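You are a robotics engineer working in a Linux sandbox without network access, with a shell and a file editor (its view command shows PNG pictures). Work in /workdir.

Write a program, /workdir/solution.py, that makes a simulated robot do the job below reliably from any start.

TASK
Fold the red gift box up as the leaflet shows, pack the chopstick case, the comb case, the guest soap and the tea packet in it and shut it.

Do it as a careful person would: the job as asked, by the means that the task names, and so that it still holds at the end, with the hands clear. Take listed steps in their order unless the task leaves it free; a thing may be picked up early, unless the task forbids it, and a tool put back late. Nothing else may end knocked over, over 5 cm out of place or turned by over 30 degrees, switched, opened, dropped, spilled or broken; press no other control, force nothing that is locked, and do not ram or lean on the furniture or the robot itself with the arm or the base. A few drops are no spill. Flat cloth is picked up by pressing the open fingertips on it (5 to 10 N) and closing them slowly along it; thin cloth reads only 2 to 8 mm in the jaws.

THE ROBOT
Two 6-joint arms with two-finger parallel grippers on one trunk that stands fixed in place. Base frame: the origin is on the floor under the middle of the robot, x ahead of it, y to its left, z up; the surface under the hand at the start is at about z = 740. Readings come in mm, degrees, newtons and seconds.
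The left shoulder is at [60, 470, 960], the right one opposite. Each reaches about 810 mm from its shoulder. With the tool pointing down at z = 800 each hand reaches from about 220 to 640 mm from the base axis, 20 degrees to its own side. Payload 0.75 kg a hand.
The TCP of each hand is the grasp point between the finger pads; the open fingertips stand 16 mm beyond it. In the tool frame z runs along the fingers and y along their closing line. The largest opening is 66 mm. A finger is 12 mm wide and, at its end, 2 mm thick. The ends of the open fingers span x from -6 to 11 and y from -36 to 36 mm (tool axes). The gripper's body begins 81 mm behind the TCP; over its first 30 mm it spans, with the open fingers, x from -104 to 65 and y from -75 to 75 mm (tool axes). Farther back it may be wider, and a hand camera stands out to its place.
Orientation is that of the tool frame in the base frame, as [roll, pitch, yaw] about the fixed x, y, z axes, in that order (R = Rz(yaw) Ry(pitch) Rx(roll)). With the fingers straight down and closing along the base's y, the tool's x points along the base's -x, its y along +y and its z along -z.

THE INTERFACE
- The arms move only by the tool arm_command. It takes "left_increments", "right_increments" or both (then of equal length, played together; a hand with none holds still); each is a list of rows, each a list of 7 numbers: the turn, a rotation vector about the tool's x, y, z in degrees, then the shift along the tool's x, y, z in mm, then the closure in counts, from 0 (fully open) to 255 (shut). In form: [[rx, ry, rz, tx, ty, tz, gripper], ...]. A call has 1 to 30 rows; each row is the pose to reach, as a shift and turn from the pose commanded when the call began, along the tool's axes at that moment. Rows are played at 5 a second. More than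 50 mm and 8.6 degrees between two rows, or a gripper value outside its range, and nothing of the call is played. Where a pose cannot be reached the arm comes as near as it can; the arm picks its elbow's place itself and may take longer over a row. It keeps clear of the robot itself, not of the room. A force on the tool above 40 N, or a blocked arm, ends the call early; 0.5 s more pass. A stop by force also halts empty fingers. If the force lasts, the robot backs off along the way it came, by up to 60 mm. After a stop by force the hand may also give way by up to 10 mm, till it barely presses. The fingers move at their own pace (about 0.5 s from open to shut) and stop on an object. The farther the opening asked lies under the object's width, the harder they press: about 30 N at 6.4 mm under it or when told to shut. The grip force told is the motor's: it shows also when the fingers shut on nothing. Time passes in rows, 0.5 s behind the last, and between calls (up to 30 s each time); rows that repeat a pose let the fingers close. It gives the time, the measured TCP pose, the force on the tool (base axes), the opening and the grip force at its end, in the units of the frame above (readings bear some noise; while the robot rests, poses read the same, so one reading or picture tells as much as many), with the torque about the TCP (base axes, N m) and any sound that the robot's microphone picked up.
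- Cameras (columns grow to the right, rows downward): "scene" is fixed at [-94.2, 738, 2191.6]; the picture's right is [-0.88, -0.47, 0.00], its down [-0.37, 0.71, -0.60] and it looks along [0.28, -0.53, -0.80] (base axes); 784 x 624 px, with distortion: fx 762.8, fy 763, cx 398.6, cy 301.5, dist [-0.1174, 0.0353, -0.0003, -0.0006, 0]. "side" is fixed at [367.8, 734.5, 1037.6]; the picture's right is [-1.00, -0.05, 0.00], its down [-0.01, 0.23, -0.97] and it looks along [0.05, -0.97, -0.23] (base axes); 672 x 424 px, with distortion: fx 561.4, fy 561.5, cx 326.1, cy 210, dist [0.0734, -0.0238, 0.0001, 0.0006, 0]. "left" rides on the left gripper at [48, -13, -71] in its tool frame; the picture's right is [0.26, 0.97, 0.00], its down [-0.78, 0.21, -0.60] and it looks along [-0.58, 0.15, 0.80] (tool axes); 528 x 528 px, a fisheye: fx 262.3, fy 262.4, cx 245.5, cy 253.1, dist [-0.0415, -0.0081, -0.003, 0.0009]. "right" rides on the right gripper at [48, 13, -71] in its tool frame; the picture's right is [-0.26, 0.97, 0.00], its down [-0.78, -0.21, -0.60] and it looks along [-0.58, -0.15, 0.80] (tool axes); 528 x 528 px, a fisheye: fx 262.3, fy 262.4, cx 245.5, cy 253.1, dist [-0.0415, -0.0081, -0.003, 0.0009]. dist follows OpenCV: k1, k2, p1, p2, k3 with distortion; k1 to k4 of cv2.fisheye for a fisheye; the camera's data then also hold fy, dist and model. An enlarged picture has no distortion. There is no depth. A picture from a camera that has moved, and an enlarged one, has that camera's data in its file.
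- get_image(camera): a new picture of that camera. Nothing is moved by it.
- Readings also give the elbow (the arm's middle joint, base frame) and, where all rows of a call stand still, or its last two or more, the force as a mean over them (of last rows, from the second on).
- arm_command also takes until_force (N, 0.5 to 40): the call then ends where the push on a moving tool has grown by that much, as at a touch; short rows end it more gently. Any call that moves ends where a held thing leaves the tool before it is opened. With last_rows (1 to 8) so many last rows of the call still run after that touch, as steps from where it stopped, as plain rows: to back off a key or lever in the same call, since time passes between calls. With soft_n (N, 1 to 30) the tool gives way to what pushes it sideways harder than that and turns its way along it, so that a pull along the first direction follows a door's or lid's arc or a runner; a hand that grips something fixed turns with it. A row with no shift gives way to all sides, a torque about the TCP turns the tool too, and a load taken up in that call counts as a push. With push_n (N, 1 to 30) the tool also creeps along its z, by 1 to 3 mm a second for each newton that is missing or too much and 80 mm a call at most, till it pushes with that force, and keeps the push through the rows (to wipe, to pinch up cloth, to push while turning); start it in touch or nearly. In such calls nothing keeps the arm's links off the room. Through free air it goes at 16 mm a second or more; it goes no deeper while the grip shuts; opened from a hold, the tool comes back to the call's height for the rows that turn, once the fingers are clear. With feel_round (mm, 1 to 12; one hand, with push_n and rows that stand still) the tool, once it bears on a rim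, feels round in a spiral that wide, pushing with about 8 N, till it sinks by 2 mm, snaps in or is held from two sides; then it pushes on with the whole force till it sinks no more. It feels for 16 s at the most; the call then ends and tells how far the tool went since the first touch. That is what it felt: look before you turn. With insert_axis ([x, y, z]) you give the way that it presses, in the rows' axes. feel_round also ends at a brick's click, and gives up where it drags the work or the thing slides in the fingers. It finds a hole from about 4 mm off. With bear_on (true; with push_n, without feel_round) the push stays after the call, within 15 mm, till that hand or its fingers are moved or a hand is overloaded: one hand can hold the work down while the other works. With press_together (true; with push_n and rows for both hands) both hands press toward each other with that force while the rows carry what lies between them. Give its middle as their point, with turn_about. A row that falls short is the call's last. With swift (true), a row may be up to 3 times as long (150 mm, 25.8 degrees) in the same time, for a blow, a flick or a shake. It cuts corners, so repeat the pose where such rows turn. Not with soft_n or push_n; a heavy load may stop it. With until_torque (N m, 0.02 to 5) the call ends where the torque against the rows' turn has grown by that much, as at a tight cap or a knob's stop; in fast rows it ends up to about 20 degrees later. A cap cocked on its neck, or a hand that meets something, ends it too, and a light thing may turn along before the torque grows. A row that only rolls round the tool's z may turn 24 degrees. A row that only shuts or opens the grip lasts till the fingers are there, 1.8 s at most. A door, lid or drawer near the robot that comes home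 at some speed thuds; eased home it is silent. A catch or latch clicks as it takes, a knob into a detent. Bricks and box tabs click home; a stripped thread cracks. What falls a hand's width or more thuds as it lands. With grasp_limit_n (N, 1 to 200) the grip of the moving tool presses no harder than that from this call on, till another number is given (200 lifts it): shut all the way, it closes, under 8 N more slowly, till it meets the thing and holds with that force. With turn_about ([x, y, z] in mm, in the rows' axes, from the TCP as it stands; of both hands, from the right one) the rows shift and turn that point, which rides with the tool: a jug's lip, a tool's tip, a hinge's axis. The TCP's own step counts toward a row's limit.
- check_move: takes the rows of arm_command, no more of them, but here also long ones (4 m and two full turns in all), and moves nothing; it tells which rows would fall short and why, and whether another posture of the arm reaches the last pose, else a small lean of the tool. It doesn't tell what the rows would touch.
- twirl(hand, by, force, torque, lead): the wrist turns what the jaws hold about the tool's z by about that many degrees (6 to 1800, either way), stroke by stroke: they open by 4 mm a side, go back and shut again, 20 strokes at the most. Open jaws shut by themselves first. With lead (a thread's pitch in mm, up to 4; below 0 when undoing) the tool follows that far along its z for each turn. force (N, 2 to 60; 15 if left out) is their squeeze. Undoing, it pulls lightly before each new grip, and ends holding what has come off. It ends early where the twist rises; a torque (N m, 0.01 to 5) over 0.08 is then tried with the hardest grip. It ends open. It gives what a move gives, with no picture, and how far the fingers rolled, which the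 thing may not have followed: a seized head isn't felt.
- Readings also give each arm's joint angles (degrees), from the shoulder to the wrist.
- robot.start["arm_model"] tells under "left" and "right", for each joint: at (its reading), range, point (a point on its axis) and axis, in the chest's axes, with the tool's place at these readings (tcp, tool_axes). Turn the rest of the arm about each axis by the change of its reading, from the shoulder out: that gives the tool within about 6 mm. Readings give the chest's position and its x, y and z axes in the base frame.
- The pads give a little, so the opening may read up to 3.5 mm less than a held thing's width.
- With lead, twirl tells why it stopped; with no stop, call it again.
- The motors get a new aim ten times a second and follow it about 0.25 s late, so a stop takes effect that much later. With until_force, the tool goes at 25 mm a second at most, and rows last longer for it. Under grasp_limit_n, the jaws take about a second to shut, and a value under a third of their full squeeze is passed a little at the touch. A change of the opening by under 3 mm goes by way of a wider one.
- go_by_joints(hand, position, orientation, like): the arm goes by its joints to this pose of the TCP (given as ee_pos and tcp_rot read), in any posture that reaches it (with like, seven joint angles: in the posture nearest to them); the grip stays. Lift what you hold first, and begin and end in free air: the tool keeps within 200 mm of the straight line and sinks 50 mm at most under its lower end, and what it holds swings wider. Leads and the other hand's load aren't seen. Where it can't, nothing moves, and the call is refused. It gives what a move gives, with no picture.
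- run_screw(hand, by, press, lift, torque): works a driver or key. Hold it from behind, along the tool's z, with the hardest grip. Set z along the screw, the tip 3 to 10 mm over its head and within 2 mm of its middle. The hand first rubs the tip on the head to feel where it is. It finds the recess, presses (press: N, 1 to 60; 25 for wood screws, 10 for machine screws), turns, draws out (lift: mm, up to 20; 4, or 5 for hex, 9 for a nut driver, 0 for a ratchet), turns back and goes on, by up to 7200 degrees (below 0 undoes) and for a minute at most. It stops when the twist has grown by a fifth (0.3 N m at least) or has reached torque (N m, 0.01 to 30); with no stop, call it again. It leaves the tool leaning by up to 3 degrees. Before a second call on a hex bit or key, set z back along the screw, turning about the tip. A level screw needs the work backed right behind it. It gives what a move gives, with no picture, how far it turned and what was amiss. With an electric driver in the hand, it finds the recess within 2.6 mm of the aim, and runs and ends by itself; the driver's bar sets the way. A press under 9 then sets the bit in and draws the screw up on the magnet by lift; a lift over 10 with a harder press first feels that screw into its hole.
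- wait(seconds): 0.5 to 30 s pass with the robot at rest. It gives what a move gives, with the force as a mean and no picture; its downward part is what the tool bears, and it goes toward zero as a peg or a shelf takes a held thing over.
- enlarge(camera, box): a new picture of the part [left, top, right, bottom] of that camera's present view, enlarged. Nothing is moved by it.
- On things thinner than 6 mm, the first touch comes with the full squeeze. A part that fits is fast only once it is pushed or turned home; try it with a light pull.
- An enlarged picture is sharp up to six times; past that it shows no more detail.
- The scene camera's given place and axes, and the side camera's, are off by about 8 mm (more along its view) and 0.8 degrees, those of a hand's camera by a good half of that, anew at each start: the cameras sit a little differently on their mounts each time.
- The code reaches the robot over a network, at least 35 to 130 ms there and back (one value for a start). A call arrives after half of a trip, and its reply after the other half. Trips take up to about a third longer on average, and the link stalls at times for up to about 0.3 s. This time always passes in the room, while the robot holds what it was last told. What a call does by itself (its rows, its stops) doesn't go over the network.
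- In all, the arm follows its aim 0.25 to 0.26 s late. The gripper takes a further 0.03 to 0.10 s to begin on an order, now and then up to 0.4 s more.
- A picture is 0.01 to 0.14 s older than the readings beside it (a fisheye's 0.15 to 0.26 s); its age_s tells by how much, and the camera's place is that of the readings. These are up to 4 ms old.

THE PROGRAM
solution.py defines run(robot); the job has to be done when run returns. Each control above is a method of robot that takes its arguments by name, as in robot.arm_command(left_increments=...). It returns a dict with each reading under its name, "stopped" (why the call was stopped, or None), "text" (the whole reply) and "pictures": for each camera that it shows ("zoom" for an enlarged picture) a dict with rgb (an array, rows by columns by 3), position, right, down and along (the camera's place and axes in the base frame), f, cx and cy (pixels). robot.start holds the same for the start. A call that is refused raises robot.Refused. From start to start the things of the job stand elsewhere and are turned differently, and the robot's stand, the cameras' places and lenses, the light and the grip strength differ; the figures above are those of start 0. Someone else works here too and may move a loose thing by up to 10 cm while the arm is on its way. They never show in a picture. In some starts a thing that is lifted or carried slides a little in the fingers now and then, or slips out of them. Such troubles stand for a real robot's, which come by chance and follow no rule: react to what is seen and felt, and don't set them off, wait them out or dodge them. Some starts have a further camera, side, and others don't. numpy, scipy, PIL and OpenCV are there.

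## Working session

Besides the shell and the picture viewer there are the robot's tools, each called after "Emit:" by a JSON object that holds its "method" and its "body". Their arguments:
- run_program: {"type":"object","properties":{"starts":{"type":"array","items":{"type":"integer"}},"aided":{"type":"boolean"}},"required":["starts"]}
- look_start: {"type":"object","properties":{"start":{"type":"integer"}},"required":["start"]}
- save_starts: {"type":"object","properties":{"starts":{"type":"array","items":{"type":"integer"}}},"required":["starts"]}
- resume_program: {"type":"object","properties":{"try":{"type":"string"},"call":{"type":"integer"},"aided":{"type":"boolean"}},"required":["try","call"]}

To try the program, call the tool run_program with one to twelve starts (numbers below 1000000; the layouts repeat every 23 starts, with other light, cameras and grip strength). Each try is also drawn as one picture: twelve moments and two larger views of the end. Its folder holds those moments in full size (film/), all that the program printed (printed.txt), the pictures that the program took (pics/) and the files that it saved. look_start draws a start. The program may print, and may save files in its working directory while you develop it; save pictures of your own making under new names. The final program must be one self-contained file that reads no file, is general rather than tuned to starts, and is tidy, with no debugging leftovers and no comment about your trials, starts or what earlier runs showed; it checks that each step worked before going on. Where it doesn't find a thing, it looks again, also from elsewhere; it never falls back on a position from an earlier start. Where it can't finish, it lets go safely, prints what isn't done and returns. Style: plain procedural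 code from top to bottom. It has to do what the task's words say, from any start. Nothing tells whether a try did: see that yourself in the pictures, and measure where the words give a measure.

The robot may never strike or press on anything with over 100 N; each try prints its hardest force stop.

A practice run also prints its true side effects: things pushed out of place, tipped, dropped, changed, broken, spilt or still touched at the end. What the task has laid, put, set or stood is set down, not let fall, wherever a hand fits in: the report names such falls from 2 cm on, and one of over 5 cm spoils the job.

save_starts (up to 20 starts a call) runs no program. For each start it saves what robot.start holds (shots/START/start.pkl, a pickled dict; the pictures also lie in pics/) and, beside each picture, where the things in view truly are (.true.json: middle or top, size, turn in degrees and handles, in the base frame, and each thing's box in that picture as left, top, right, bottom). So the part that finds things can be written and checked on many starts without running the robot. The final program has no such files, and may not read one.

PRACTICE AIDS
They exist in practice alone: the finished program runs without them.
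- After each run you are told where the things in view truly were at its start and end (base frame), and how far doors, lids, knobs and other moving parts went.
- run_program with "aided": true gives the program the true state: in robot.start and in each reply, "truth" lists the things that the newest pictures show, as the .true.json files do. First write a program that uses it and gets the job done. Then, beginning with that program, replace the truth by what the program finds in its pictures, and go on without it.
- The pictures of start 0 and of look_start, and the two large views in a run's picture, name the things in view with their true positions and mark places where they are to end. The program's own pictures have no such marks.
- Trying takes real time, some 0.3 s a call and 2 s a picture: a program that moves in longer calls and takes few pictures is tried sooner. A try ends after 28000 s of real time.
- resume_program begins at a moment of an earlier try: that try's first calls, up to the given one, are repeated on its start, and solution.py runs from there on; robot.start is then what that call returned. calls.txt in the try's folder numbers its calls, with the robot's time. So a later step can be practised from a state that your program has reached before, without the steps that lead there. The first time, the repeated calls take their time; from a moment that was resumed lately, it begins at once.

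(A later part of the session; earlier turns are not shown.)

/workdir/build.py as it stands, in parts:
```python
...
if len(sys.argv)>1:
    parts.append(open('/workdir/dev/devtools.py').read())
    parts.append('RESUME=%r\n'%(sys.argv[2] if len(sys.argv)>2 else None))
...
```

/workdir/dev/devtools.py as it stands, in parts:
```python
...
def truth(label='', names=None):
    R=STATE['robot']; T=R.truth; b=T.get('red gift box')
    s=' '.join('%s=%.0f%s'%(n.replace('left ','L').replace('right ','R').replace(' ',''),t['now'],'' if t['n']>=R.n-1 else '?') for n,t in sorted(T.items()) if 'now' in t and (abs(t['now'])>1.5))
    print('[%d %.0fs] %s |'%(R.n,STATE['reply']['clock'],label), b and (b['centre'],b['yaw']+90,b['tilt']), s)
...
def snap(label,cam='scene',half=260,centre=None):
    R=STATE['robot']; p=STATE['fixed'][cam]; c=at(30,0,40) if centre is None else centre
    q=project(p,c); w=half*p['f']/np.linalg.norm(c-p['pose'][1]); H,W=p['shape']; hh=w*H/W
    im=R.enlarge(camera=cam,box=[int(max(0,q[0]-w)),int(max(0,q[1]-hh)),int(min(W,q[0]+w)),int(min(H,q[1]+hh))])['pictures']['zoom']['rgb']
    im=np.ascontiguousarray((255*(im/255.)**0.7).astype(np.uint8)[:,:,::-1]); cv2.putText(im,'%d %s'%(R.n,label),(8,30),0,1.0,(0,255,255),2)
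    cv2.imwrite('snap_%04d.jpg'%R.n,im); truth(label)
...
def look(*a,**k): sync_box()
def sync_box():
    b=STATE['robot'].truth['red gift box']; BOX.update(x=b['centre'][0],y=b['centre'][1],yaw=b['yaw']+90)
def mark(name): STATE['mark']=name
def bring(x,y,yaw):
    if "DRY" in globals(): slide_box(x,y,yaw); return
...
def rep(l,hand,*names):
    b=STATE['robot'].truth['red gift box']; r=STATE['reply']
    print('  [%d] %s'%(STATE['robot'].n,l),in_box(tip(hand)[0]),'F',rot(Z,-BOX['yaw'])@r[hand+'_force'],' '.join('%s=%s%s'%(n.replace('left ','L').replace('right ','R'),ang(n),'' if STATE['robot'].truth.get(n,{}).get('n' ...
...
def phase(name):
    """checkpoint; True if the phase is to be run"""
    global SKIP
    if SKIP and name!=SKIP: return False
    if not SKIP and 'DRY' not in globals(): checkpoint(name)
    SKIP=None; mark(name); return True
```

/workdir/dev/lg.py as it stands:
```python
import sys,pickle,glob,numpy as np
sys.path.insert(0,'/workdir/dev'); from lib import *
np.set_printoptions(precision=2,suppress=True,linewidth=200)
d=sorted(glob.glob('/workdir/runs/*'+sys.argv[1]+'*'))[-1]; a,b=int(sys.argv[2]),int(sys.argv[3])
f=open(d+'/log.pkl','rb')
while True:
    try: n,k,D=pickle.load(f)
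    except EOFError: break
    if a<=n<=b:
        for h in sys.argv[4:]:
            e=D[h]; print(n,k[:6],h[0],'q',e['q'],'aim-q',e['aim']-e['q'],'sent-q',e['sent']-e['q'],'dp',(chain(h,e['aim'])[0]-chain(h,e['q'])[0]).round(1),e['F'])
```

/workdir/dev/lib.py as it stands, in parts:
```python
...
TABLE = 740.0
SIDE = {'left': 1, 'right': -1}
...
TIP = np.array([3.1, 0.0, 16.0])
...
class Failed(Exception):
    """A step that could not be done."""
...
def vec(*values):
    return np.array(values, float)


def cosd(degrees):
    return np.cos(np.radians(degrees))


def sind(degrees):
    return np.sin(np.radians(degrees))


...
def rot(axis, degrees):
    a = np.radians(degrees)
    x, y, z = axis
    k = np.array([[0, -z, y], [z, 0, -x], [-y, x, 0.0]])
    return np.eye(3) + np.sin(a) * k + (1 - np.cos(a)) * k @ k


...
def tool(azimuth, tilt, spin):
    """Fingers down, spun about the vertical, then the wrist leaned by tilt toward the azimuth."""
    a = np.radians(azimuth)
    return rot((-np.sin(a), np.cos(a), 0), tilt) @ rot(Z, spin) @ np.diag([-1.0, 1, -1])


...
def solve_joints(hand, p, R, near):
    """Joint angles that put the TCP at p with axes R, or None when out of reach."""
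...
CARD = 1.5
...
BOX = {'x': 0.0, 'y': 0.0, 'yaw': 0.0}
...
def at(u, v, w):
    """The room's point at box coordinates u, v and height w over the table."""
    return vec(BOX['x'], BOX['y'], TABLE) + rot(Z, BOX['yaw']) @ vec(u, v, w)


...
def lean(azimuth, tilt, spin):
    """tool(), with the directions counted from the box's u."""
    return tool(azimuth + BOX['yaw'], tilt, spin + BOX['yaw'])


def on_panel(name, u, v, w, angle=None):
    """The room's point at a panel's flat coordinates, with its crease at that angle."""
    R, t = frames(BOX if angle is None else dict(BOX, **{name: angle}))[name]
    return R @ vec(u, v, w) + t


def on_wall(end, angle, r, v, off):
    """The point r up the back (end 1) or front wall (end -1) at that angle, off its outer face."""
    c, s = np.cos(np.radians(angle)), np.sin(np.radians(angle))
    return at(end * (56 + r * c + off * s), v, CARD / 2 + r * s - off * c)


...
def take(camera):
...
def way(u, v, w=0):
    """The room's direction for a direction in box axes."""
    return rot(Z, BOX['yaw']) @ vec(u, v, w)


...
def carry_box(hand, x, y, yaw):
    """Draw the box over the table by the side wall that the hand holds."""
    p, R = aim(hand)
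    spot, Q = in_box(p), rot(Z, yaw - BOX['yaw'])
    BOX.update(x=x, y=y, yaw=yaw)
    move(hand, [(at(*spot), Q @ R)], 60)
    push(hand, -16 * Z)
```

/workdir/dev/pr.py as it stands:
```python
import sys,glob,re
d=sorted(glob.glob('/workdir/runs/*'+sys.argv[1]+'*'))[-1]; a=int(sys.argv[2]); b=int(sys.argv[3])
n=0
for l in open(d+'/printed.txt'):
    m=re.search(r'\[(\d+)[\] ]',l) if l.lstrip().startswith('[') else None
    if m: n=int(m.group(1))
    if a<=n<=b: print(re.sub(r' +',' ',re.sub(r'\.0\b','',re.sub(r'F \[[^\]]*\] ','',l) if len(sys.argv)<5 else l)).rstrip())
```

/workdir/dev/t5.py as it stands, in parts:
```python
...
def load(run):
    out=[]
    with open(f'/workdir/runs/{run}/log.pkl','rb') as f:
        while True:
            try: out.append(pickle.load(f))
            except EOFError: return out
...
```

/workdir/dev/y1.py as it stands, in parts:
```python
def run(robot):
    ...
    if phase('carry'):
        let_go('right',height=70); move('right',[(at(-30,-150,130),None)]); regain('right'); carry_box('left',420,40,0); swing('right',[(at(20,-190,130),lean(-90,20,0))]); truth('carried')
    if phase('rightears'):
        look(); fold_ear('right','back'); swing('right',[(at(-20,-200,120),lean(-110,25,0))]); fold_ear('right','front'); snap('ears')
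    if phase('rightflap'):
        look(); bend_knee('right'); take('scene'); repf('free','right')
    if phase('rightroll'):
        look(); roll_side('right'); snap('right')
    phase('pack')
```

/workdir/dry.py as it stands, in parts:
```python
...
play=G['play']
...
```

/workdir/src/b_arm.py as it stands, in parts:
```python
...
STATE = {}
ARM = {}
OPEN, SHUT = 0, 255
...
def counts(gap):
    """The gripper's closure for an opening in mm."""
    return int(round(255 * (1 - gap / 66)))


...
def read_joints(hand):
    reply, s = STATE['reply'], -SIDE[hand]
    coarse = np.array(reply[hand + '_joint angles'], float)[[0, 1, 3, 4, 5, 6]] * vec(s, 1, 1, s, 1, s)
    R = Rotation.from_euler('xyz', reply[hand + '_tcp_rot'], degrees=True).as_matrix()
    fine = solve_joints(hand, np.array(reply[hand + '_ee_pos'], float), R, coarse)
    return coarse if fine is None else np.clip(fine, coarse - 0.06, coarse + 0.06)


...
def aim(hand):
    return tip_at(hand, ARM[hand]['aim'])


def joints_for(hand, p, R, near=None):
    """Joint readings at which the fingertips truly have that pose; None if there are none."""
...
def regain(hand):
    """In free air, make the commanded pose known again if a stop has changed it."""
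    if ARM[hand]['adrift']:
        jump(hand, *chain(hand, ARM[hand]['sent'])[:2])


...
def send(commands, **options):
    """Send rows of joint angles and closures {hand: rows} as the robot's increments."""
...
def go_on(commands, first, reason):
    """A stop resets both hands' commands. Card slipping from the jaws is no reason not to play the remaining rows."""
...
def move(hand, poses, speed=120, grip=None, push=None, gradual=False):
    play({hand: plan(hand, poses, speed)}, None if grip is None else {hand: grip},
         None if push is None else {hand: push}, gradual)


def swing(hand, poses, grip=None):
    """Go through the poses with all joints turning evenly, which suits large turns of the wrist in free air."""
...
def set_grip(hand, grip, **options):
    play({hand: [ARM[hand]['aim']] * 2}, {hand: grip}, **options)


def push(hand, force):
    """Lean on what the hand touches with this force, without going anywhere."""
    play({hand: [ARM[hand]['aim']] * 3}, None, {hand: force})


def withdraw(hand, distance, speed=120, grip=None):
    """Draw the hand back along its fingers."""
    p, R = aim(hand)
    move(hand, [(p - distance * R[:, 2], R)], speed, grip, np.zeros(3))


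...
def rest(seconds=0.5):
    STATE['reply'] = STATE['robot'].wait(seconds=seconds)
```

```bash
cd /workdir; python3 dev/pr.py 051 214 262 | cut -c1-220
```

```text
 [215] -70 12 [ -7.2 138.8 22.8] Louter=18 Ltop=68.9 Linner=8.8 [377, -96, 741] 0 0 gap 66.2
 [216] -55 13 [ -8.8 125.8 26.2] Louter=18 Ltop=68.9 Linner=8.8 [377, -96, 741] 0 0 gap 66.1
 [217] -43 29 [ -6.4 115.2 42.9] Louter=36.5 Ltop=68.6 Linner=8.8 [377, -96, 741] 0 0 gap 66.2
 [218] -34 39 [ -6.6 110.3 50.6] Louter=45.1 Ltop=68.5 Linner=8.8 [377, -96, 741] 0 0 gap 66.2
 [219] -23 47 [-7.3 98.2 60.2] Louter=60.9 Ltop=68.5 Linner=8.8 [377, -96, 741] 0 0 gap 66.2
 [220] -11 51 [-7.1 85.9 65. ] Louter=75.3 Ltop=68.5 Linner=8.8 [377, -96, 741] 0 0 gap 66.2
 [221] -1 52 [-6.9 76.8 66.1] Louter=85.4 Ltop=68.4 Linner=8.8 [377, -96, 741] 0 0 gap 66.2
 [222] -2 50 [-4.2 79.1 63. ] Louter=90.7 Ltop=67.8 Linner=8.8 [377, -96, 741] 0 0 gap 50.4
 [223] -1 38 [-7.2 80.3 49.1] Louter=88.1 Ltop=80.2 Linner=11.8 [377, -96, 741] 0 0 gap 50.4
 [224] -1 27 [-5.6 81.3 35.5] Louter=91 Ltop=84 Linner=33.1 [377, -96, 741] 0 0 gap 41.9
 [225] -1 17 [-8.9 87.1 19.8] Louter=89.2 Ltop=93 Linner=54.5 [377, -96, 741] 0 0 gap 30.1
 [226] -1 10 [-9.2 89.3 12. ] Louter=90 Ltop=99.4 Linner=59.4 [378, -96, 741] 0 0 gap 24.4
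 [227] 5 19 clicks 0 [-8.9 98.7 13.3] Louter=89.8 Ltop=72.7 Linner=107.5 [377, -96, 741] 0 0 gap 6.1
 TEXT 228 heard: click, click
 [228] 5 10 clicks 2 [-9.9 98.5 7.5] Louter=89.5 Ltop=88.5 Linner=92 [377, -96, 741] 0 0 gap 6.5
[230 443s] left | ([377, -96, 741], 0, 0) back=86? front=85 Lbackear=90 Lfrontear=90 Linner=92 Louter=90 Ltop=88 Rinner=11? Rtop=32
CHECKPOINT carry 230
[237 461s] carried | ([418, 40, 741], 0, 0) back=86 front=85 Lbackear=90 Lfrontear=90 Linner=92 Louter=90 Ltop=89 Rinner=11 Rtop=32?
CHECKPOINT rightears 237
 [240] over [ 35.5 -68.8 41.6] Rback ear=150 back=85.5 [418, 41, 741] 0 0 gap 0
 [243] out [ 25.5 -177.1 93.3] Rback ear=89.8 back=85.5? [419, 42, 741] 0 0 gap 0
 [248] over [-31.5 -68.5 18.7] Rfront ear=150.1 front=85.3 [419, 43, 741] 0 0 gap 0
 [251] out [ -31.1 -147. 87.1] Rfront ear=88.6 front=85.3 [419, 44, 741] 0 0 gap 0
[252 509s] ears | ([419, 44, 741], 0, 0) back=86? front=85 Lbackear=90 Lfrontear=90 Linner=92 Louter=90 Ltop=89 Rbackear=90? Rfrontear=89 Rinner=11 Rtop=32
CHECKPOINT rightflap 252
 [255] -124 10 [ -8. -191.1 17.8] Router=0 Rtop=31.8 Rinner=10.9 [419, 44, 741] 0 0 gap 66.2
 [256] -112 13 [ -8.6 -181.3 21. ] Router=0 Rtop=31.8 Rinner=10.9 [419, 44, 741] 0 0 gap 66.2
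 [257] -102 26 [ -8.1 -173. 30. ] Router=0 Rtop=31.8 Rinner=10.9 [419, 44, 741] 0 0 gap 66.2
 [258] -85 41 [ -8. -160.7 44.6] Router=3.4 Rtop=40.4 Rinner=14.2 [419, 44, 741] 0 0 gap 56.1
 [259] -72 49 [ -7.4 -153.1 52.9] Router=8.2 Rtop=46.8 Rinner=16.9 [419, 44, 741] 0 0 gap 43.7
 [260] -57 51 [ -7.4 -141.7 57.1] Router=8.8 Rtop=58.3 Rinner=21.6 [419, 44, 741] 0 0 gap 40
 [261] -41 48 [ -7.2 -124.3 58.4] Router=11.2 Rtop=77.1 Rinner=24 [419, 44, 741] 0 0 gap 40
 [262] -31 34 [ -6.2 -116. 46.3] Router=0.4 Rtop=104.4 Rinner=24.8 [419, 44, 741] 0 0 gap 32
```

View /workdir/runs/051_start9/snap_0289.jpg

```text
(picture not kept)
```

```bash
cd /workdir; cat > dev/items.py <<'E'
import json,glob,numpy as np
L={}
for s in range(23):
    T={}
    for f in glob.glob('/workdir/shots/%d/pics/*.true.json'%s):
        d=json.load(open(f)); d=d if isinstance(d,list) else d.get('things',d)
        for t in d: T[t['name']]=t
    L[s]=T
if __name__=='__main__':
  for s,T in L.items():
    b=T['red gift box']; o='%2d box %4d %4d %3d |'%(s,*b['centre'][:2],b['yaw']+90)
    for n,sy in (('chopstick case',470),('guest soap',470),('comb case',-470),('tea packet',-470)):
        t=T.get(n)
        if not t: o+=' ??? |'; continue
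        x,y,z=t['centre']; az=np.degrees(np.arctan2(y-sy,x-60))
        o+=' %4d %4d z%d r%3d a%3d t%d|'%(x,y,z-740,np.hypot(x-60,y-sy),(t['yaw']-az+90)%180-90,t.get('tilt',0))
    print(o)
  print(L[9]['chopstick case'],L[9]['guest soap'],L[9]['comb case'],L[9]['tea packet'])
E
python3 dev/items.py; cat dev/best.py; cat dry.py; cat dev/geo.py
```

```text
 0 box  388 -198 -19 |  323  181 z8 r390 a  4 t0|  525   72 z9 r612 a 64 t0|  441 -465 z8 r381 a-15 t0|  553 -480 z9 r493 a  4 t0|
 1 box  371 -160  -5 |  406  178 z8 r452 a 20 t0|  341  293 z9 r332 a 27 t0|  572 -459 z8 r512 a-77 t0|  559 -361 z9 r510 a-16 t0|
 2 box  402 -102 -37 |  324  193 z8 r382 a-79 t0|  502  108 z11 r571 a-67 t3|  300 -528 z8 r246 a-50 t0|  413 -440 z9 r354 a-36 t0|
 3 box  354 -122  29 |  342  250 z8 r357 a-13 t0|  521  156 z9 r557 a-52 t0|  422 -419 z8 r365 a  5 t0|  587 -398 z9 r531 a 14 t0|
 4 box  374 -106  27 |  261  217 z8 r323 a-35 t0|  610   84 z10 r671 a 75 t2|  298 -530 z8 r245 a 51 t0|  474 -404 z9 r419 a  3 t0|
 5 box  363 -113 -10 |  397  193 z8 r436 a 62 t0|  406  285 z9 r392 a 59 t0|  296 -409 z8 r243 a-89 t0|  441 -380 z9 r391 a 10 t0|
 6 box  325  -95   3 |  380  208 z8 r413 a-79 t0|  544  100 z9 r609 a-58 t0|  463 -514 z8 r405 a-63 t0|  552 -351 z9 r506 a-13 t0|
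 7 box  345  -85  30 |  396  224 z8 r416 a 29 t0|  518  134 z10 r568 a-11 t2|  282 -401 z8 r232 a-82 t0|  459 -384 z9 r408 a 68 t0|
 8 box  406 -130 -32 |  602   90 z8 r661 a  0 t0|  455  140 z9 r514 a-28 t0|  362 -393 z8 r311 a 62 t0|  682 -351 z9 r633 a  2 t0|
 9 box  362 -110  -2 |  322  215 z8 r365 a  0 t0|  538  106 z9 r600 a-54 t0|  309 -510 z8 r252 a 45 t0|  552 -375 z9 r501 a 87 t0|
10 box  369  -85  22 |  326  253 z8 r343 a 40 t0|  592  150 z9 r620 a-53 t0|  400 -446 z8 r340 a 41 t0|  592 -260 z9 r571 a 13 t0|
11 box  340  -68 -24 |  393  214 z8 r420 a-24 t0|  554  142 z9 r592 a-46 t0|  331 -492 z8 r271 a-73 t0|  572 -325 z9 r532 a-24 t0|
12 box  349 -140  32 |  331  254 z8 r346 a-87 t0|  525  131 z9 r575 a 60 t0|  529 -472 z8 r469 a-76 t0|  389 -413 z9 r333 a 52 t0|
13 box  344  -84  -8 |  555  127 z8 r602 a 88 t0|  390  191 z9 r432 a-69 t0|  496 -406 z8 r440 a 80 t0|  288 -428 z9 r231 a-49 t0|
14 box  356 -157 -30 |  342  232 z8 r369 a 22 t0|  573  113 z9 r624 a  4 t0|  288 -518 z8 r232 a 87 t0|  578 -415 z9 r520 a 29 t0|
15 box  353  -89 -27 |  365  226 z8 r390 a 57 t0|  584  107 z9 r637 a-24 t0|  396 -340 z8 r360 a 18 t0|  587 -325 z9 r546 a-59 t0|
16 box  351 -118  -8 |  579  137 z8 r616 a 86 t0|  293  176 z9 r375 a 26 t0|  437 -411 z8 r381 a  0 t0|  473 -508 z9 r414 a 67 t0|
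17 box  377  -44 -21 |  419  248 z8 r422 a 88 t0|  535  134 z9 r581 a-18 t0|  341 -398 z8 r290 a 80 t0|  544 -312 z9 r509 a-11 t0|
18 box  355  -90 -29 |  388  246 z8 r397 a 34 t0|  577  145 z9 r610 a 75 t0|  558 -391 z8 r504 a-18 t0|  335 -456 z9 r275 a-19 t0|
19 box  340 -159 -22 |  463  164 z8 r506 a-30 t0|  601  106 z9 r652 a 69 t0|  558 -307 z10 r523 a -1 t0|  585 -427 z9 r526 a-58 t0|
20 box  368 -181 -13 |  363  216 z8 r395 a -4 t0|  604   91 z9 r663 a 28 t0|  435 -442 z8 r376 a 36 t0|  589 -301 z11 r555 a  8 t0|
21 box  362 -182  33 |  386  152 z8 r455 a 41 t0|  333  262 z9 r343 a 32 t0|  308 -419 z8 r253 a-43 t0|  590 -396 z9 r535 a 57 t0|
22 box  370  -95  31 |  339  176 z8 r405 a 53 t0|  451  260 z9 r443 a-60 t0|  590 -310 z8 r553 a-69 t0|  350 -512 z9 r293 a 11 t0|
{'name': 'chopstick case', 'centre': [322.0, 215.0, 748.0], 'size': [140.0, 26.0, 17.0], 'yaw': -45.0, 'tilt': 0, 'foot_top_z': [740.0, 757.0], 'box': [304, 148, 390, 212]} {'name': 'guest soap', 'centre': [538.0, 106.0, 749.0], 'size': [62.0, 40.0, 18.0], 'yaw': 88.0, 'tilt': 0, 'foot_top_z': [740.0, 758.0], 'box': [229, 259, 267, 286]} {'name': 'comb case', 'centre': [309.0, -510.0, 748.0], 'size': [85.0, 36.0, 16.0], 'yaw': -144.0, 'tilt': 0, 'foot_top_z': [740.0, 756.0], 'box': [-18, 109, 9, 155]} {'name': 'tea packet', 'centre': [552.0, -375.0, 749.0], 'size': [58.0, 42.0, 18.0], 'yaw': 98.0, 'tilt': 0, 'foot_top_z': [740.0, 758.0]}
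"""Best tool orientations along waypoints (clearance + joints), by dynamic programming."""
from lib import *
import lib,geo,itertools
from multiprocessing import Pool
np.set_printoptions(precision=0,suppress=True,linewidth=200)
def score(box,hand,p,R,gap,other,touch,detail=False,half=None):
    if half is not None: p=p-gap/2*R[:,1]*np.sign(R[:,1]@half)
    q=solve_joints(hand,p-R@TIP,R,vec(0,0,90,0,60,0))
    if q is None or np.any(q<LIMITS[:,0]+8) or np.any(q>LIMITS[:,1]-8): return (-99,{},q) if detail else -99
    s={'pitch':(q[4]-12)*1.2 if abs(q[3])<130 else -5,'elbow':(q[2]-25)*0.9,'shoulder':(68-q[1])*2}
    if 'normal' in box: s['flank']=(-R[:,2]@box['normal']+0.45)*30
    if min(s.values())<0 and not detail: return min(s.values())
    hands={hand:(p,R,gap)}; hands.update(other or {})
    for (a,b),d in geo.clear(box,hands,20).items():
        k=hand[0].upper()
        if a[0]!=k and b[0]!=k: continue
        if a[1:] in ('fp','fm'):
            if b in touch: continue
            if b=='table': d+=15
            elif b in PANELS: d=3*d+6
        elif b=='table': d+=4
        s[a+'/'+b]=d
    v=min(20,*s.values())
    return (v,{k:round(x) for k,x in s.items() if x<20},q) if detail else v
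def _f(a): return score(*a[:-1],half=a[-1])
def best(hand,ways,other=None,azs=range(-180,180,20),tilts=(10,20,30,40,50,60,70),spins=range(-180,180,30),cost=0.04,half=None):
    """ways: (box changes, tip, gap, touch)"""
    grid=list(itertools.product(azs,tilts,spins)); Rs=np.array([lean(*g) for g in grid]); S=[]; boxes=[]; box=dict(BOX)
    with Pool(2) as P:
        for ch,p,gap,touch in ways:
            box=dict(box,**ch); boxes.append(box); S.append(np.array(P.map(_f,[(box,hand,p,R,gap,other,touch,half) for R in Rs],200)))
    D=np.degrees(np.arccos(np.clip((np.einsum('aij,bij->ab',Rs,Rs)-1)/2,-1,1))); T=cost*D+0.004*D**2
    c=np.exp(-S[0]/6)*20; back=[]
    for s in S[1:]:
        m=c[:,None]+T; back.append(m.argmin(0)); c=m.min(0)+np.exp(-s/6)*20
    i=c.argmin(); path=[i]
    for b in back[::-1]: i=b[i]; path.append(i)
    for i,box,(ch,p,gap,touch) in zip(path[::-1],boxes,ways):
        v,d,q=score(box,hand,p,Rs[i],gap,other,touch,True,half); print({k:v for k,v in ch.items() if k!='normal'},in_box(p),grid[i],round(v),d,q)
def on_wall(e,a,r,v,off):
    c,s=np.cos(np.radians(a)),np.sin(np.radians(a))
    return at(e*(56+r*c+off*s),v,CARD/2+r*s-off*c)
"""Dry run of solution.py against a kinematics-only stand-in: crashes, reach, clearances. usage: dry.py start [panels]"""
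import sys,os,pickle,runpy,json,glob,numpy as np
from scipy.spatial.transform import Rotation as Rot
sys.path.insert(0,'/workdir/dev'); import geo,cv2
os.makedirs('/tmp/dry',exist_ok=True); os.chdir('/tmp/dry')
G=runpy.run_path('/workdir/solution.py'); G=G['run'].__globals__
start=int(sys.argv[1]) if len(sys.argv)>1 else 11
class Fake:
    class Refused(Exception): pass
    def __init__(s):
        s.start=pickle.load(open(f'/workdir/shots/{start}/start.pkl','rb')); s.t=0; s.last=dict(s.start)
        s.start['truth']=json.load(open(f'/workdir/shots/{start}/pics/000_scene.true.json'))['things']
    def reply(s,dt):
        s.t+=dt; r=dict(s.last,clock=s.t,text='',stopped=None,truth=[])
        for h,a in G['ARM'].items():
            q=a['aim']; p,R=G['chain'](h,q)[:2]; k=-G['SIDE'][h]
            r[h+'_ee_pos']=p.tolist(); r[h+'_tcp_rot']=Rot.from_matrix(R).as_euler('xyz',degrees=True).tolist()
            j=q*[k,1,1,k,1,k]; r[h+'_joint angles']=[j[0],j[1],0,*j[2:]]; r[h+'_finger_gap']=66*(1-a['grip']/255)
        return r
    def arm_command(s,**k):
        for h in ('left','right'):
            rows=k.get(h+'_increments')
            if rows:
                n=len(rows); assert n<=30; a=np.vstack([np.zeros(7),rows])
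                assert np.linalg.norm(np.diff(a[:,3:6],axis=0),axis=1).max()<50
        return s.reply(n*0.2+0.6)
    def wait(s,seconds): return s.reply(seconds)
    def go_by_joints(s,hand,position,orientation,like=None):
        G['ARM'][hand]['aim']=G['solve_joints'](hand,np.array(position),Rot.from_euler('xyz',orientation,degrees=True).as_matrix(),np.array([0,0,90,0,60,0]))
        return s.reply(2.4)
    def get_image(s,camera): s.t+=2; return dict(text='',pictures={camera:dict(s.start['pictures'][camera])})
    def enlarge(s,camera,box): s.t+=2; return dict(text='',pictures={'zoom':dict(s.start['pictures'][camera])})
f=Fake(); WORST={}; JR={}; SH=[]
play=G['play']
def hands_now(qs): return {h:(*G['tip_at'](h,qs[h]),66*(1-G['ARM'][h]['grip']/255)) for h in qs}
def checked(rows,grips=None,*a,**k):
    ARM=G['ARM']; m=G['STATE'].get('mark','')
    for h,g in (grips or {}).items(): ARM[h]['grip']=g
    last={h:ARM[h]['aim'] for h in ARM}
    N=max(len(r) for r in rows.values())
    for i in range(N):
        if G['STATE'].get('blend'): n,a0,a1=G['STATE']['blend']; G['BOX'][n]=a0+(a1-a0)*(i+1)/N
        qs={h:(rows[h][min(i,len(rows[h])-1)] if h in rows else ARM[h]['aim']) for h in ARM}
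        for key,d in geo.clear(G['BOX'],hands_now(qs),20).items():
            if key[0][1:] in ('fp','fm') and (key[1]=='table' or key[1] in G['PANELS']) and ('f' not in sys.argv[2:] or {'L':'left','R':'right'}[key[0][0]] not in rows): continue
            if key[1] in G['PANELS'] and d>5: continue
            w=WORST.setdefault(m,{}); w[key]=min(w.get(key,99),d)
        for h in rows:
            JR.setdefault(m,{}).setdefault(h,[]).append(np.r_[qs[h],np.abs(qs[h]-last[h]).max()])
        last=qs
    return play(rows,grips,*a,**k)
G['play']=checked
def snap(label,*a,**k):
    im=geo.draw(G['BOX'],hands_now({h:G['ARM'][h]['aim'] for h in G['ARM']}),views=((180,90),(-90,0),(180,0)),scale=0.7,size=(270,260)); cv2.putText(im,str(label),(5,18),0,.6,(0,0,0),1); SH.append(im)
for n in ('where','truth','snaph','checkpoint','print','rep','repf'): G[n]=lambda *a,**k:None
G['snap']=snap
G['take']=lambda c:None
sb=G['sync_box']; G['sync_box']=lambda *a: sb() if G['BOX']['x']==0 else None
G['calibrate']=G['touch_blank']=lambda h:(8,0)
G['DRY']=True
try: G['run'](f); print('dry ok, time',round(f.t))
finally:
    for m in JR:
        print(m,' '.join('%s/%s:%.0f'%(a,b.replace(' ',''),d) for (a,b),d in WORST.get(m,{}).items()),end='')
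        for h,q in JR[m].items():
            q=np.array(q); w=[t for t,c in (('SH %d'%q[:,1].max(),q[:,1].max()>60),('ELBOW %d'%q[:,2].min(),q[:,2].min()<40),('PITCH %d'%q[:,4].min(),q[:,4].min()<27),('PITCH %d'%q[:,4].max(),q[:,4].max()>118),('SPIN %d'%np.abs(q[:,5]).max(),np.abs(q[:,5]).max()>160),('ROLL %d'%np.abs(q[:,3]).max(),np.abs(q[:,3]).max()>150),('STEP %d'%q[:,6].max(),q[:,6].max()>13)) if c]
            if w: print('  !!',h,*w,end='')
        print()
    if SH:
        if len(SH)%2: SH.append(SH[0]*0)
        cv2.imwrite('/workdir/pics/g.png',np.vstack([np.hstack(SH[i:i+2]) for i in range(0,len(SH),2)]))
"""Clearances between grippers, panels and fixed things (MuJoCo used only as a distance engine)."""
import sys,numpy as np,mujoco,cv2
sys.path.insert(0,'/workdir/dev')
import lib
from scipy.spatial.transform import Rotation as Rot
from scipy.spatial import ConvexHull
def boxv(x0,x1,y0,y1,d0,d1): return [(x,y,-d) for x in (x0,x1) for y in (y0,y1) for d in (d0,d1)]
def finger(s):
    sec=[(0,5,1.5),(46,21.5,22),(66,28,27),(88,22,27)]
    return [(a*w,s*y,-d) for d,w,t in sec for a in (-1,1) for y in (0,t)]
def pieces(h):
    s=lib.SIDE[h]
    return {'fp':finger(1),'fm':finger(-1),'rail':boxv(-23,17,-76,76,88,118),'wrist':boxv(-33,27,-36,36,118,235),
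      'fish':boxv(15,62,-13*s-13,-13*s+13,85,112),'dummy':boxv(-113,-65,-23,23,115,158),'strut':boxv(-70,-20,-12,12,125,160)}
def hull(pts): return np.array(pts,float)
G={}
for h in lib.SIDE:
    for n,v in pieces(h).items(): G[h[0].upper()+n]=hull(v)
    G[h[0].upper()+'fore']=hull([(x,y,z) for x in (0,300) for y in (-24,24) for z in (-24,24)])
for n,p in lib.PANELS.items(): G[n]=hull([(u,v,w) for u,v in p[3] for w in (-.75,.75)])
FIX={'table':(215,900,-800,800,700,740),'plate':(-200,183,-604,604,790,832),'post1':(314,336,284,306,740,820),'post2':(404,426,284,306,740,820),'board':(525,560,220,400,740,885)}
for n,(a,b,c,d,e,f) in FIX.items(): G[n]=hull([(x,y,z) for x in (a,b) for y in (c,d) for z in (e,f)])
G['leaflet']=hull([(x,y,z) for y in (-290,200) for x,z in ((655,740),(670,740),(770,1060),(785,1060))])
names=list(G)
xml='<mujoco><asset>'+''.join('<mesh name="m%d" vertex="%s"/>'%(i,' '.join('%g'%x for x in G[n].ravel()/1000)) for i,n in enumerate(names))+'</asset><worldbody>'+''.join('<body mocap="true"><geom type="mesh" mesh="m%d"/></body>'%i for i in range(len(names)))+'</worldbody></mujoco>'
M=mujoco.MjModel.from_xml_string(xml); D=mujoco.MjData(M); POSE={n:(np.eye(3),np.zeros(3)) for n in names}
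def put(n,R,t):
    i=names.index(n); POSE[n]=(R,t); D.mocap_pos[i]=t/1000; D.mocap_quat[i]=np.roll(Rot.from_matrix(R).as_quat(),1)
def pose(box,hands):
    Q,c=box.get('tip',(np.eye(3),np.zeros(3)))
    for n,(R,t) in lib.frames(box).items(): put(n,Q@R,c+Q@(t-c))
    for h,(p,R,gap) in hands.items():
        k=h[0].upper()
        for n in pieces(h): put(k+n,R,p+R@np.array([0,{'fp':gap/2,'fm':-gap/2}.get(n,0),0]))
        q=lib.solve_joints(h,p-R@lib.TIP,R,lib.vec(0,0,90,0,60,0))
        if q is None: put(k+'fore',np.eye(3),lib.vec(0,0,3000)); continue
        pts=lib.chain(h,q)[2]; a=lib.unit(pts[4]-pts[2]); b=lib.unit(np.cross(lib.Z,a)); put(k+'fore',np.stack([a,b,np.cross(a,b)],1),pts[2])
    mujoco.mj_kinematics(M,D)
def clear(box,hands,limit=25,panels=True):
    pose(box,hands); out={}
    own={h:[n for n in names if n[0]==h[0].upper()] for h in hands}
    pairs=[(a,b) for h in hands for a in own[h] for b in list(FIX)+['leaflet']+(list(lib.PANELS) if panels else [])]
    if len(hands)==2: pairs+=[(a,b) for a in own['left'] for b in own['right']]
    for a,b in pairs:
        i,j=names.index(a),names.index(b)
        if np.linalg.norm(D.geom_xpos[i]-D.geom_xpos[j])>M.geom_rbound[i]+M.geom_rbound[j]+limit/1000: continue
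        d=mujoco.mj_geomDistance(M,D,i,j,limit/1000,None)*1000
        if d<limit-1e-6 and d!=0: out[a,b]=d
    return out
def draw(box,hands,views=((0,90),(90,0),(180,0)),scale=1.1,size=(500,420),centre=None):
    pose(box,hands); ims=[]; c=np.array([box['x']+20,box['y'],830]) if centre is None else centre
    for az,el in views:
        a,e=np.radians([az,el]); f=-np.array([np.cos(a)*np.cos(e),np.sin(a)*np.cos(e),np.sin(e)]); r=np.array([-np.sin(a),np.cos(a),0]); u=np.cross(r,f)
        im=np.full((size[1],size[0],3),245,np.uint8); items=[]
        for n in names:
            if n[0] in 'LR' and {'L':'left','R':'right'}[n[0]] not in hands: continue
            R,t=POSE[n]; P=G[n]@R.T+t-c; items.append((-1e9*(n=='table')-(P@f).mean(),n,np.stack([P@r,-P@u],1)*scale+np.array(size)/2))
        for _,n,P in sorted(items,key=lambda x:x[0]):
            H=cv2.convexHull(np.int32(P*8)); col=(60,60,220) if n in lib.PANELS else (200,120,40) if n[0]=='L' else (60,160,60) if n[0]=='R' else (170,170,170)
            o=im.copy(); cv2.fillConvexPoly(o,H,col,cv2.LINE_AA,3); im=cv2.addWeighted(o,.35,im,.65,0); cv2.polylines(im,[H],True,tuple(x//2 for x in col),1,cv2.LINE_AA,3)
        ims.append(im)
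    return np.hstack(ims)
```

```bash
cd /workdir; cat > src/i_pack.py <<'E'


# ---------------------------------------------------------------- picking and placing

# name: length, width, height
ITEMS = {'guest soap': (62, 40, 18), 'comb case': (85, 36, 16), 'tea packet': (58, 42, 18),
         'chopstick case': (140, 26, 17)}
# name: u, v, the height it rests at, the direction of its length, how far from its middle the hand stands along u
PLACES = {'guest soap': (-2, 52, CARD, 0, -9), 'comb case': (1, 0, CARD, 0, -12), 'tea packet': (-2, -52, CARD, 0, -9),
          'chopstick case': (-14, 0, CARD + 18, 90, 0)}


def ease(hand, p, R):
    """How far the joints stay from where the arm works badly, in degrees; below zero it is no good."""
    q = joints_for(hand, p, R)
    return -99 if q is None else min(q[2] - 35, q[4] - 25, 122 - q[4], 64 - q[1], 165 - abs(q[5]))


def grips_on(item):
    """Ways to take a lying thing across its width, the plainest first: (cost, direction of its length, axes)."""
    ways = []
    for flip in (0, 180):
        for skew in (0, -12, 12, -24, 24):
            for along in (0, -8, 8, -16, 16, -24, 24, -32, 32):
                for across in (0, -8, 8):
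                    spin = item['yaw'] + flip + skew
                    R = rot(Z, spin) @ rot(X, across) @ tool(0, along, 0)
                    ways.append((abs(along) + 2.5 * abs(across) + 1.5 * abs(skew), spin, R))
    return sorted(ways, key=lambda way: way[0])


def take_item(hand, name, p, R):
    """Close the jaws on the thing at p and lift it."""
    width = ITEMS[name][1]
    move(hand, [(vec(*aim(hand)[0][:2], max(aim(hand)[0][2], TABLE + 150)), None)])
    swing(hand, [(vec(*p[:2], TABLE + 150), R)], OPEN)
    move(hand, [(p + 35 * Z, R)])
    move(hand, [(p, R)], 40)
    set_grip(hand, SHUT, grasp_limit_n=20)
    STATE['carrying'] = True
    rep('took', hand)  #dev
    move(hand, [(p + 20 * Z, R)], 40)
    move(hand, [(vec(*p[:2], TABLE + 110), R)])


def set_down(hand, name, p, R):
    swing(hand, [(vec(*p[:2], TABLE + 110), R)])
    move(hand, [(p + 15 * Z, R)], 80)
    move(hand, [(p - 2 * Z, R)], 20)
    rep('down', hand)  #dev
    STATE['carrying'] = False
    set_grip(hand, counts(ITEMS[name][1] + 9), grasp_limit_n=200)
    move(hand, [(vec(*p[:2], TABLE + 110), R)], 80)


def pack(name, item):
    hand = 'left' if item['y'] > BOX['y'] else 'right'
    u, v, floor, direction, offset = PLACES[name]
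    for cost, spin, R in grips_on(item):
        for goal in (180,) if direction == 0 else (90, -90):
            low = 4 + ITEMS[name][1] / 2 * abs(R[2, 1])
            p = vec(item['x'], item['y'], TABLE + low) - offset * vec(cosd(spin), sind(spin), 0)
            p1, R1 = at(u + offset, v, floor + low), rot(Z, BOX['yaw'] + goal - spin) @ R
            if min(ease(hand, p, R), ease(hand, p1, R1)) > 0 and R1[:, 2] @ way(1, 0) > -0.05 and R1[2, 2] < -0.95:
                print(name, hand, cost, joints_for(hand, p, R), joints_for(hand, p1, R1))  #dev
                mark(name)  #dev
                take_item(hand, name, p, R)
                set_down(hand, name, p1, R1)
                swing(hand, [(at(-30, 200 * SIDE[hand], 150), lean(90 * SIDE[hand], 10, -60 * SIDE[hand]))])
                return
    raise Failed('no way to take the ' + name)
E
cat > src/j_lid.py <<'E'


# ---------------------------------------------------------------- the lid

def on_lid(slope, r, v, off):
    """The point r along the lid, which rises at that slope from its hinge, off its outer face."""
    hinge = on_wall(1, BOX['back'], 57, v, 0)
    return hinge + way(-r * cosd(slope) + off * sind(slope), 0, r * sind(slope) + off * cosd(slope))


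def on_tuck(slope, bend, d, v, off):
    """The point d along the tuck flap, which is bent by that much, off its outer face."""
    a = slope - bend
    return on_lid(slope, 109, v, 0) + way(-d * cosd(a) + off * sind(a), 0, d * sind(a) + off * cosd(a))


def lid_state(slope, bend):  #dev
    BOX.update(lid=180 - BOX['back'] - slope, tuck=bend)  #dev


def hold_wall(hand):
    """Pinch a finished side wall and keep it down on the table."""
    R = lean(0, 0, 180)
    swing(hand, [(at(-20, 98 * SIDE[hand], 110), R)], counts(30))
    move(hand, [(at(-20, 98 * SIDE[hand], 30), R)], 80)
    set_grip(hand, SHUT)
    push(hand, -14 * Z)


def leave_wall(hand):
    ARM[hand]['aim'] = read_joints(hand)
    play({hand: [ARM[hand]['aim']] * 3}, {hand: counts(24)}, {hand: np.zeros(3)})
    move(hand, [(aim(hand)[0] * vec(1, 1, 0) + (TABLE + 110) * Z, None)], 80)
    regain(hand)


def bend_tuck(hand):
    """Pinch the tuck flap from the side and roll the wrist to crease it."""
    s, slope = SIDE[hand], 180 - BOX['back'] - BOX.get('lid', 0)

    def pinch(bend, v=72):
        return on_tuck(slope, bend, 26, s * v, 0), rot(way(0, -1), bend + 90 - slope) @ lean(90 * s, 85, -90 * s)

    swing(hand, [pinch(0, 150)], counts(50))
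    move(hand, [pinch(0)], 80)
    set_grip(hand, SHUT)
    for bend in (25, 50, 75, 100, 112, 80, 52):  #dev
        lid_state(slope, bend)  #dev
        move(hand, [pinch(bend)], 60)  #dev
        rep('tuck %d' % bend, hand, 'tuck', 'lid', 'back')  #dev
    set_grip(hand, counts(24))
    move(hand, [pinch(52, 160)])


def fold_wing(hand):
    """Push the wing far round with the shut fingertips, so that it keeps a right angle."""
    s, name = SIDE[hand], hand + ' wing'

    def pose(angle, off, azimuth):
        return on_panel(name, 113 + 54, s * (92.7 + 39), -off, angle), lean(s * azimuth, 62, -90 * s)

    steps = ((0, 18, 66), (15, 6, 70), (40, 4, 78), (80, 4, 90), (110, 4, 96), (135, 3, 100), (155, 1, 104))
    p, R = pose(*steps[0])
    swing(hand, [(p - 60 * R[:, 2] + way(10, 0), R)], SHUT)
    move(hand, [(p, R)], 80)
    for st in steps[1:]:  #dev
        globals()['steps'](hand, name, [(st[0], pose(*st))], 50, ('lid', 'back'))  #dev
    rest(10)
    BOX[name] = 88
    move(hand, [pose(135, 8, 100), pose(110, 8, 96), pose(80, 10, 90)], 80)
    withdraw(hand, 60)
    rep('out', hand, name, 'lid', 'back')  #dev
E
python3 - <<'E'
s=open('dev/y1.py').read()
s=s.replace("    phase('pack')","""    if phase('topack'):
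        leave_wall('left'); swing('left',[(at(-30,200,150),lean(90,10,-60))]); look(); carry_box('right',350,0,0); leave_wall('right'); swing('right',[(at(-30,-200,150),lean(-90,10,60))]); take('scene'); look()
    if phase('pack'):
        for n in ITEMS: take('scene'); look(); pack(n,item_truth(n))
        snap('packed')
    if phase('tuck'):
        look(); hold_wall('right'); bend_tuck('left'); snap('tuck')
    if phase('leftwing'):
        look(); fold_wing('left'); snap('wing')
    if phase('rightwing'):
        look(); hold_wall('left'); leave_wall('right'); fold_wing('right'); snap('wing')
    phase('close')""")
open('dev/y1.py','w').write(s)
s=open('dev/devtools.py').read()
s+='''def item_truth(n):
    t=STATE['robot'].truth[n]; return dict(x=t['centre'][0],y=t['centre'][1],yaw=t['yaw'])
'''
s=s.replace("def sync_box():\n    b=STATE['robot'].truth['red gift box']; BOX.update(x=b['centre'][0],y=b['centre'][1],yaw=b['yaw']+90)","def sync_box():\n    T=STATE['robot'].truth; b=T['red gift box']; BOX.update(x=b['centre'][0],y=b['centre'][1],yaw=b['yaw']+90)\n    for n in ('back','lid'):\n        if n in T and BOX.get('right inner')==90: BOX[n]=T[n]['now']")
open('dev/devtools.py','w').write(s)
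E
cat build.py; python3 -c "
import pickle
d=pickle.load(open('runs/051_start9/cp_pack.pkl','rb')); print(d['truth'].keys(), d['BOX'])"; python3 build.py dev/y1.py && python3 dry.py 9 | tail -32
```

```text
import sys,glob
parts=[open(f).read() for f in sorted(glob.glob('/workdir/src/*.py'))]
if len(sys.argv)>1:
    parts.append(open('/workdir/dev/devtools.py').read())
    parts.append('RESUME=%r\n'%(sys.argv[2] if len(sys.argv)>2 else None))
    parts.append('SKIP=%r\n'%(sys.argv[2].split('cp_')[1][:-4] if len(sys.argv)>2 else None))
    parts.append(open(sys.argv[1]).read())
open('/workdir/solution.py','w').write(''.join(parts))
open('/workdir/dev/lib.py','w').write(''.join(l for f in sorted(glob.glob('/workdir/src/*.py')) for l in open(f) if not l.rstrip().endswith('#dev')))
compile(''.join(parts),'solution.py','exec')
dict_keys(['red gift box', 'chopstick case', 'inside', 'comb case', 'guest soap', 'tea packet', 'right inner', 'right top', 'left front ear', 'right outer', 'left outer', 'left top', 'right back ear', 'left inner', 'right front ear', 'front', 'knurled post', 'numeral rail', 'price stand base', 'offer board', 'left back ear', 'back', 'left wing', 'lid', 'right wing', 'tuck']) {'x': 420.0, 'y': 45.0, 'yaw': 0.0, 'right outer': 90, 'right top': 90, 'right inner': 90, 'front': 85, 'back': 84, 'left back ear': 88, 'left front ear': 88, 'left outer': 90, 'left top': 90, 'left inner': 90, 'right back ear': 88, 'right front ear': 88}
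left front ear 80 
left front ear 110 
left front ear 135 
left front ear 150 
erect2 Lfish/plate:18
leftflap 
knee 
under 
outer   !! right SPIN 164
roll Lrail/Rrail:8
carry Lrail/Rrail:12
right back ear 
right back ear 15 
right back ear 40 
right back ear 80 
right back ear 110 
right back ear 135 
right back ear 150 Rstrut/rightwing:2
right front ear 
right front ear 15 
right front ear 40   !! right PITCH 26
right front ear 80 
right front ear 110 
right front ear 135 
right front ear 150 
rightflap   !! right SPIN 168
topack Rrail/lid:-4 Rrail/rightwing:-4 Rwrist/lid:-10 Rwrist/tuck:-6 Rwrist/rightwing:-3 Rfish/lid:-22 Rfish/rightwing:-10
guest soap Ldummy/board:-29 Lstrut/board:14 Lfish/tuck:-22 Lrail/tuck:-19  !! left SH 61 ELBOW 32
comb case Rrail/tuck:-14 Rfish/tuck:-5
tea packet Rrail/tuck:-19 Rfish/tuck:1
chopstick case Lfp/post1:11 Lrail/tuck:4 Lrail/lid:5
tuck   !! left SPIN 163Traceback (most recent call last):
  File "/workdir/dry.py", line 61, in <module>
    try: G['run'](f); print('dry ok, time',round(f.t))
         ~~~~~~~~^^^
  File "/workdir/solution.py", line 1169, in run
    look(); hold_wall('right'); bend_tuck('left'); snap('tuck')
                                ~~~~~~~~~^^^^^^^^
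  File "/workdir/solution.py", line 1019, in bend_tuck
    move(hand, [pinch(bend)], 60)  #dev
    ~~~~^^^^^^^^^^^^^^^^^^^^^^^^^
  File "/workdir/solution.py", line 284, in move
    play({hand: plan(hand, poses, speed)}, None if grip is None else {hand: grip},
                ~~~~^^^^^^^^^^^^^^^^^^^^
  File "/workdir/solution.py", line 202, in plan
    raise Failed('the %s hand cannot reach %s' % (hand, np.round(p1)))
<run_path>.Failed: the left hand cannot reach [405.  72. 925.]
```

```bash
cd /workdir; python3 - <<'E'
s=open('src/i_pack.py').read()
old=s[s.index("def set_down"):]
new='''def set_down(hand, name, p, R):
    move(hand, [(p + 15 * Z, R)], 80)
    move(hand, [(p - 2 * Z, R)], 20)
    rep('down', hand)  #dev
    STATE['carrying'] = False
    set_grip(hand, counts(ITEMS[name][1] + 9), grasp_limit_n=200)


def stand_by(hand):
    """Take the hand out sideways, clear of the box and its lid."""
    move(hand, [(at(-40, 220 * SIDE[hand], 150), None)])


def pack(name, item):
    hand = 'left' if item['y'] > BOX['y'] else 'right'
    u, v, floor, direction, offset = PLACES[name]
    for cost, spin, R in grips_on(item):
        for goal in (180,) if direction == 0 else (90, -90):
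            low = 4 + ITEMS[name][1] / 2 * abs(R[2, 1])
            p = vec(item['x'], item['y'], TABLE + low) - offset * vec(cosd(spin), sind(spin), 0)
            p1, R1 = at(u + offset, v, floor + low), rot(Z, BOX['yaw'] + goal - spin) @ R
            if min(ease(hand, p, R), ease(hand, p1, R1), room(p, R)) > 0 and R1[:, 2] @ way(1, 0) > -0.05 and R1[2, 2] < -0.95:
                print(name, hand, cost, joints_for(hand, p, R), joints_for(hand, p1, R1))  #dev
                mark(name)  #dev
                take_item(hand, name, p, R)
                way_in = [(at(-40, 220 * SIDE[hand], 110), R1), (at(-40, v, 100), R1), (at(u + offset, v, 75), R1)]
                swing(hand, way_in[:1])
                move(hand, way_in[1:])
                set_down(hand, name, p1, R1)
                move(hand, way_in[::-1], 100)
                return
    raise Failed('no way to take the ' + name)
'''
s=s.replace(old,new)
s=s.replace('''def grips_on''','''def room(p, R):
    """How far the hand stays from the things that stand in its way."""
    points = p + HAND_POINTS @ R.T
    return min(np.linalg.norm(np.maximum(np.abs(points - middle) - half, 0), axis=1).min() for middle, half in TALL) - 8


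def grips_on''')
s=s.replace('''

def ease''','''
HAND_POINTS = np.array([(x, y, -d) for d, xs, ys in ((0, (0,), (-33, 0, 33)), (50, (-22, 22), (-55, 0, 55)),
                                                     (90, (-22, 20, 62), (-26, 0, 26)), (90, (-22, 20), (-76, -50, 50, 76)),
                                                     (115, (-113, -90, -65), (-23, 0, 23))) for x in xs for y in ys])
TALL = [(vec(542, 335, 740), vec(20, 115, 145)), (vec(325, 295, 740), vec(11, 11, 80)), (vec(415, 295, 740), vec(11, 11, 80))]


def ease''',1)
open('src/i_pack.py','w').write(s)
s=open('dev/y1.py').read()
s=s.replace("leave_wall('left'); swing('left',[(at(-30,200,150),lean(90,10,-60))]); look(); carry_box('right',350,0,0); leave_wall('right'); swing('right',[(at(-30,-200,150),lean(-90,10,60))]);","leave_wall('left'); stand_by('left'); look(); carry_box('right',350,0,0); leave_wall('right'); stand_by('right');")
open('dev/y1.py','w').write(s)
E
cp runs/051_start9/cp_pack.pkl runs/051_start9/cp_topack.pkl
cat > dev/b7.py <<'E'
from lib import *
np.set_printoptions(precision=0,suppress=True)
for h in SIDE: ARM[h]=dict(offset=np.zeros(6),shift=np.zeros(3))
BOX.update(x=350,y=0,yaw=0,back=85)
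for hand in SIDE:
  s=SIDE[hand]
  for tilt in (85,70):
    for sp in (-90,90):
      print(hand,tilt,sp,[ (lambda q: None if q is None else q[2:].round())(solve_joints(hand,on_tuck(95,b,26,s*72,0)-R@TIP,R,vec(0,0,90,0,60,0))) for b in (0,55,112) for R in [rot(way(0,-1),b-5)@lean(90*s,tilt,sp*s)]])
E
python3 build.py dev/y1.py /workdir/runs/051_start9/cp_topack.pkl && python3 dry.py 9 2>&1| head -8; cd dev; python3 b7.py
```

```text
topack Rrail/lid:-4 Rrail/rightwing:-4 Rwrist/lid:-10 Rwrist/tuck:-6 Rwrist/rightwing:-4 Rfish/lid:-19 Rfish/rightwing:-14
guest soap   !! left SH 62 ELBOW 29
comb case   !! right PITCH 26
tea packet 
chopstick case Lfp/post1:11 Lrail/lid:5
tuck   !! left SPIN 163
Traceback (most recent call last):
  File "/workdir/dry.py", line 61, in <module>
left 85 -90 [array([ 107., -107.,   69.,  136.]), array([ 115., -117.,   69., -160.]), array([ 116., -123.,   77.,  -95.])]
left 85 90 [array([ 107., -108.,   70.,  -43.]), array([ 114., -117.,   70.,   20.]), array([ 115., -122.,   76.,   84.])]
left 70 -90 [array([103., -90.,  58., 120.]), array([ 122., -128.,   52., -157.]), array([ 123., -146.,   80.,  -84.])]
left 70 90 [array([104., -91.,  58., -59.]), array([ 122., -127.,   52.,   24.]), array([ 123., -145.,   80.,   95.])]
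right 85 -90 [array([ 107.,  107.,   69., -136.]), array([115., 117.,  69., 160.]), array([116., 123.,  77.,  95.])]
right 85 90 [array([107., 108.,  70.,  43.]), array([114., 117.,  70., -20.]), array([115., 122.,  76., -84.])]
right 70 -90 [array([ 103.,   90.,   58., -120.]), array([122., 128.,  52., 157.]), array([123., 146.,  80.,  84.])]
right 70 90 [array([104.,  91.,  58.,  59.]), array([122., 127.,  52., -24.]), array([123., 145.,  80., -95.])]
```

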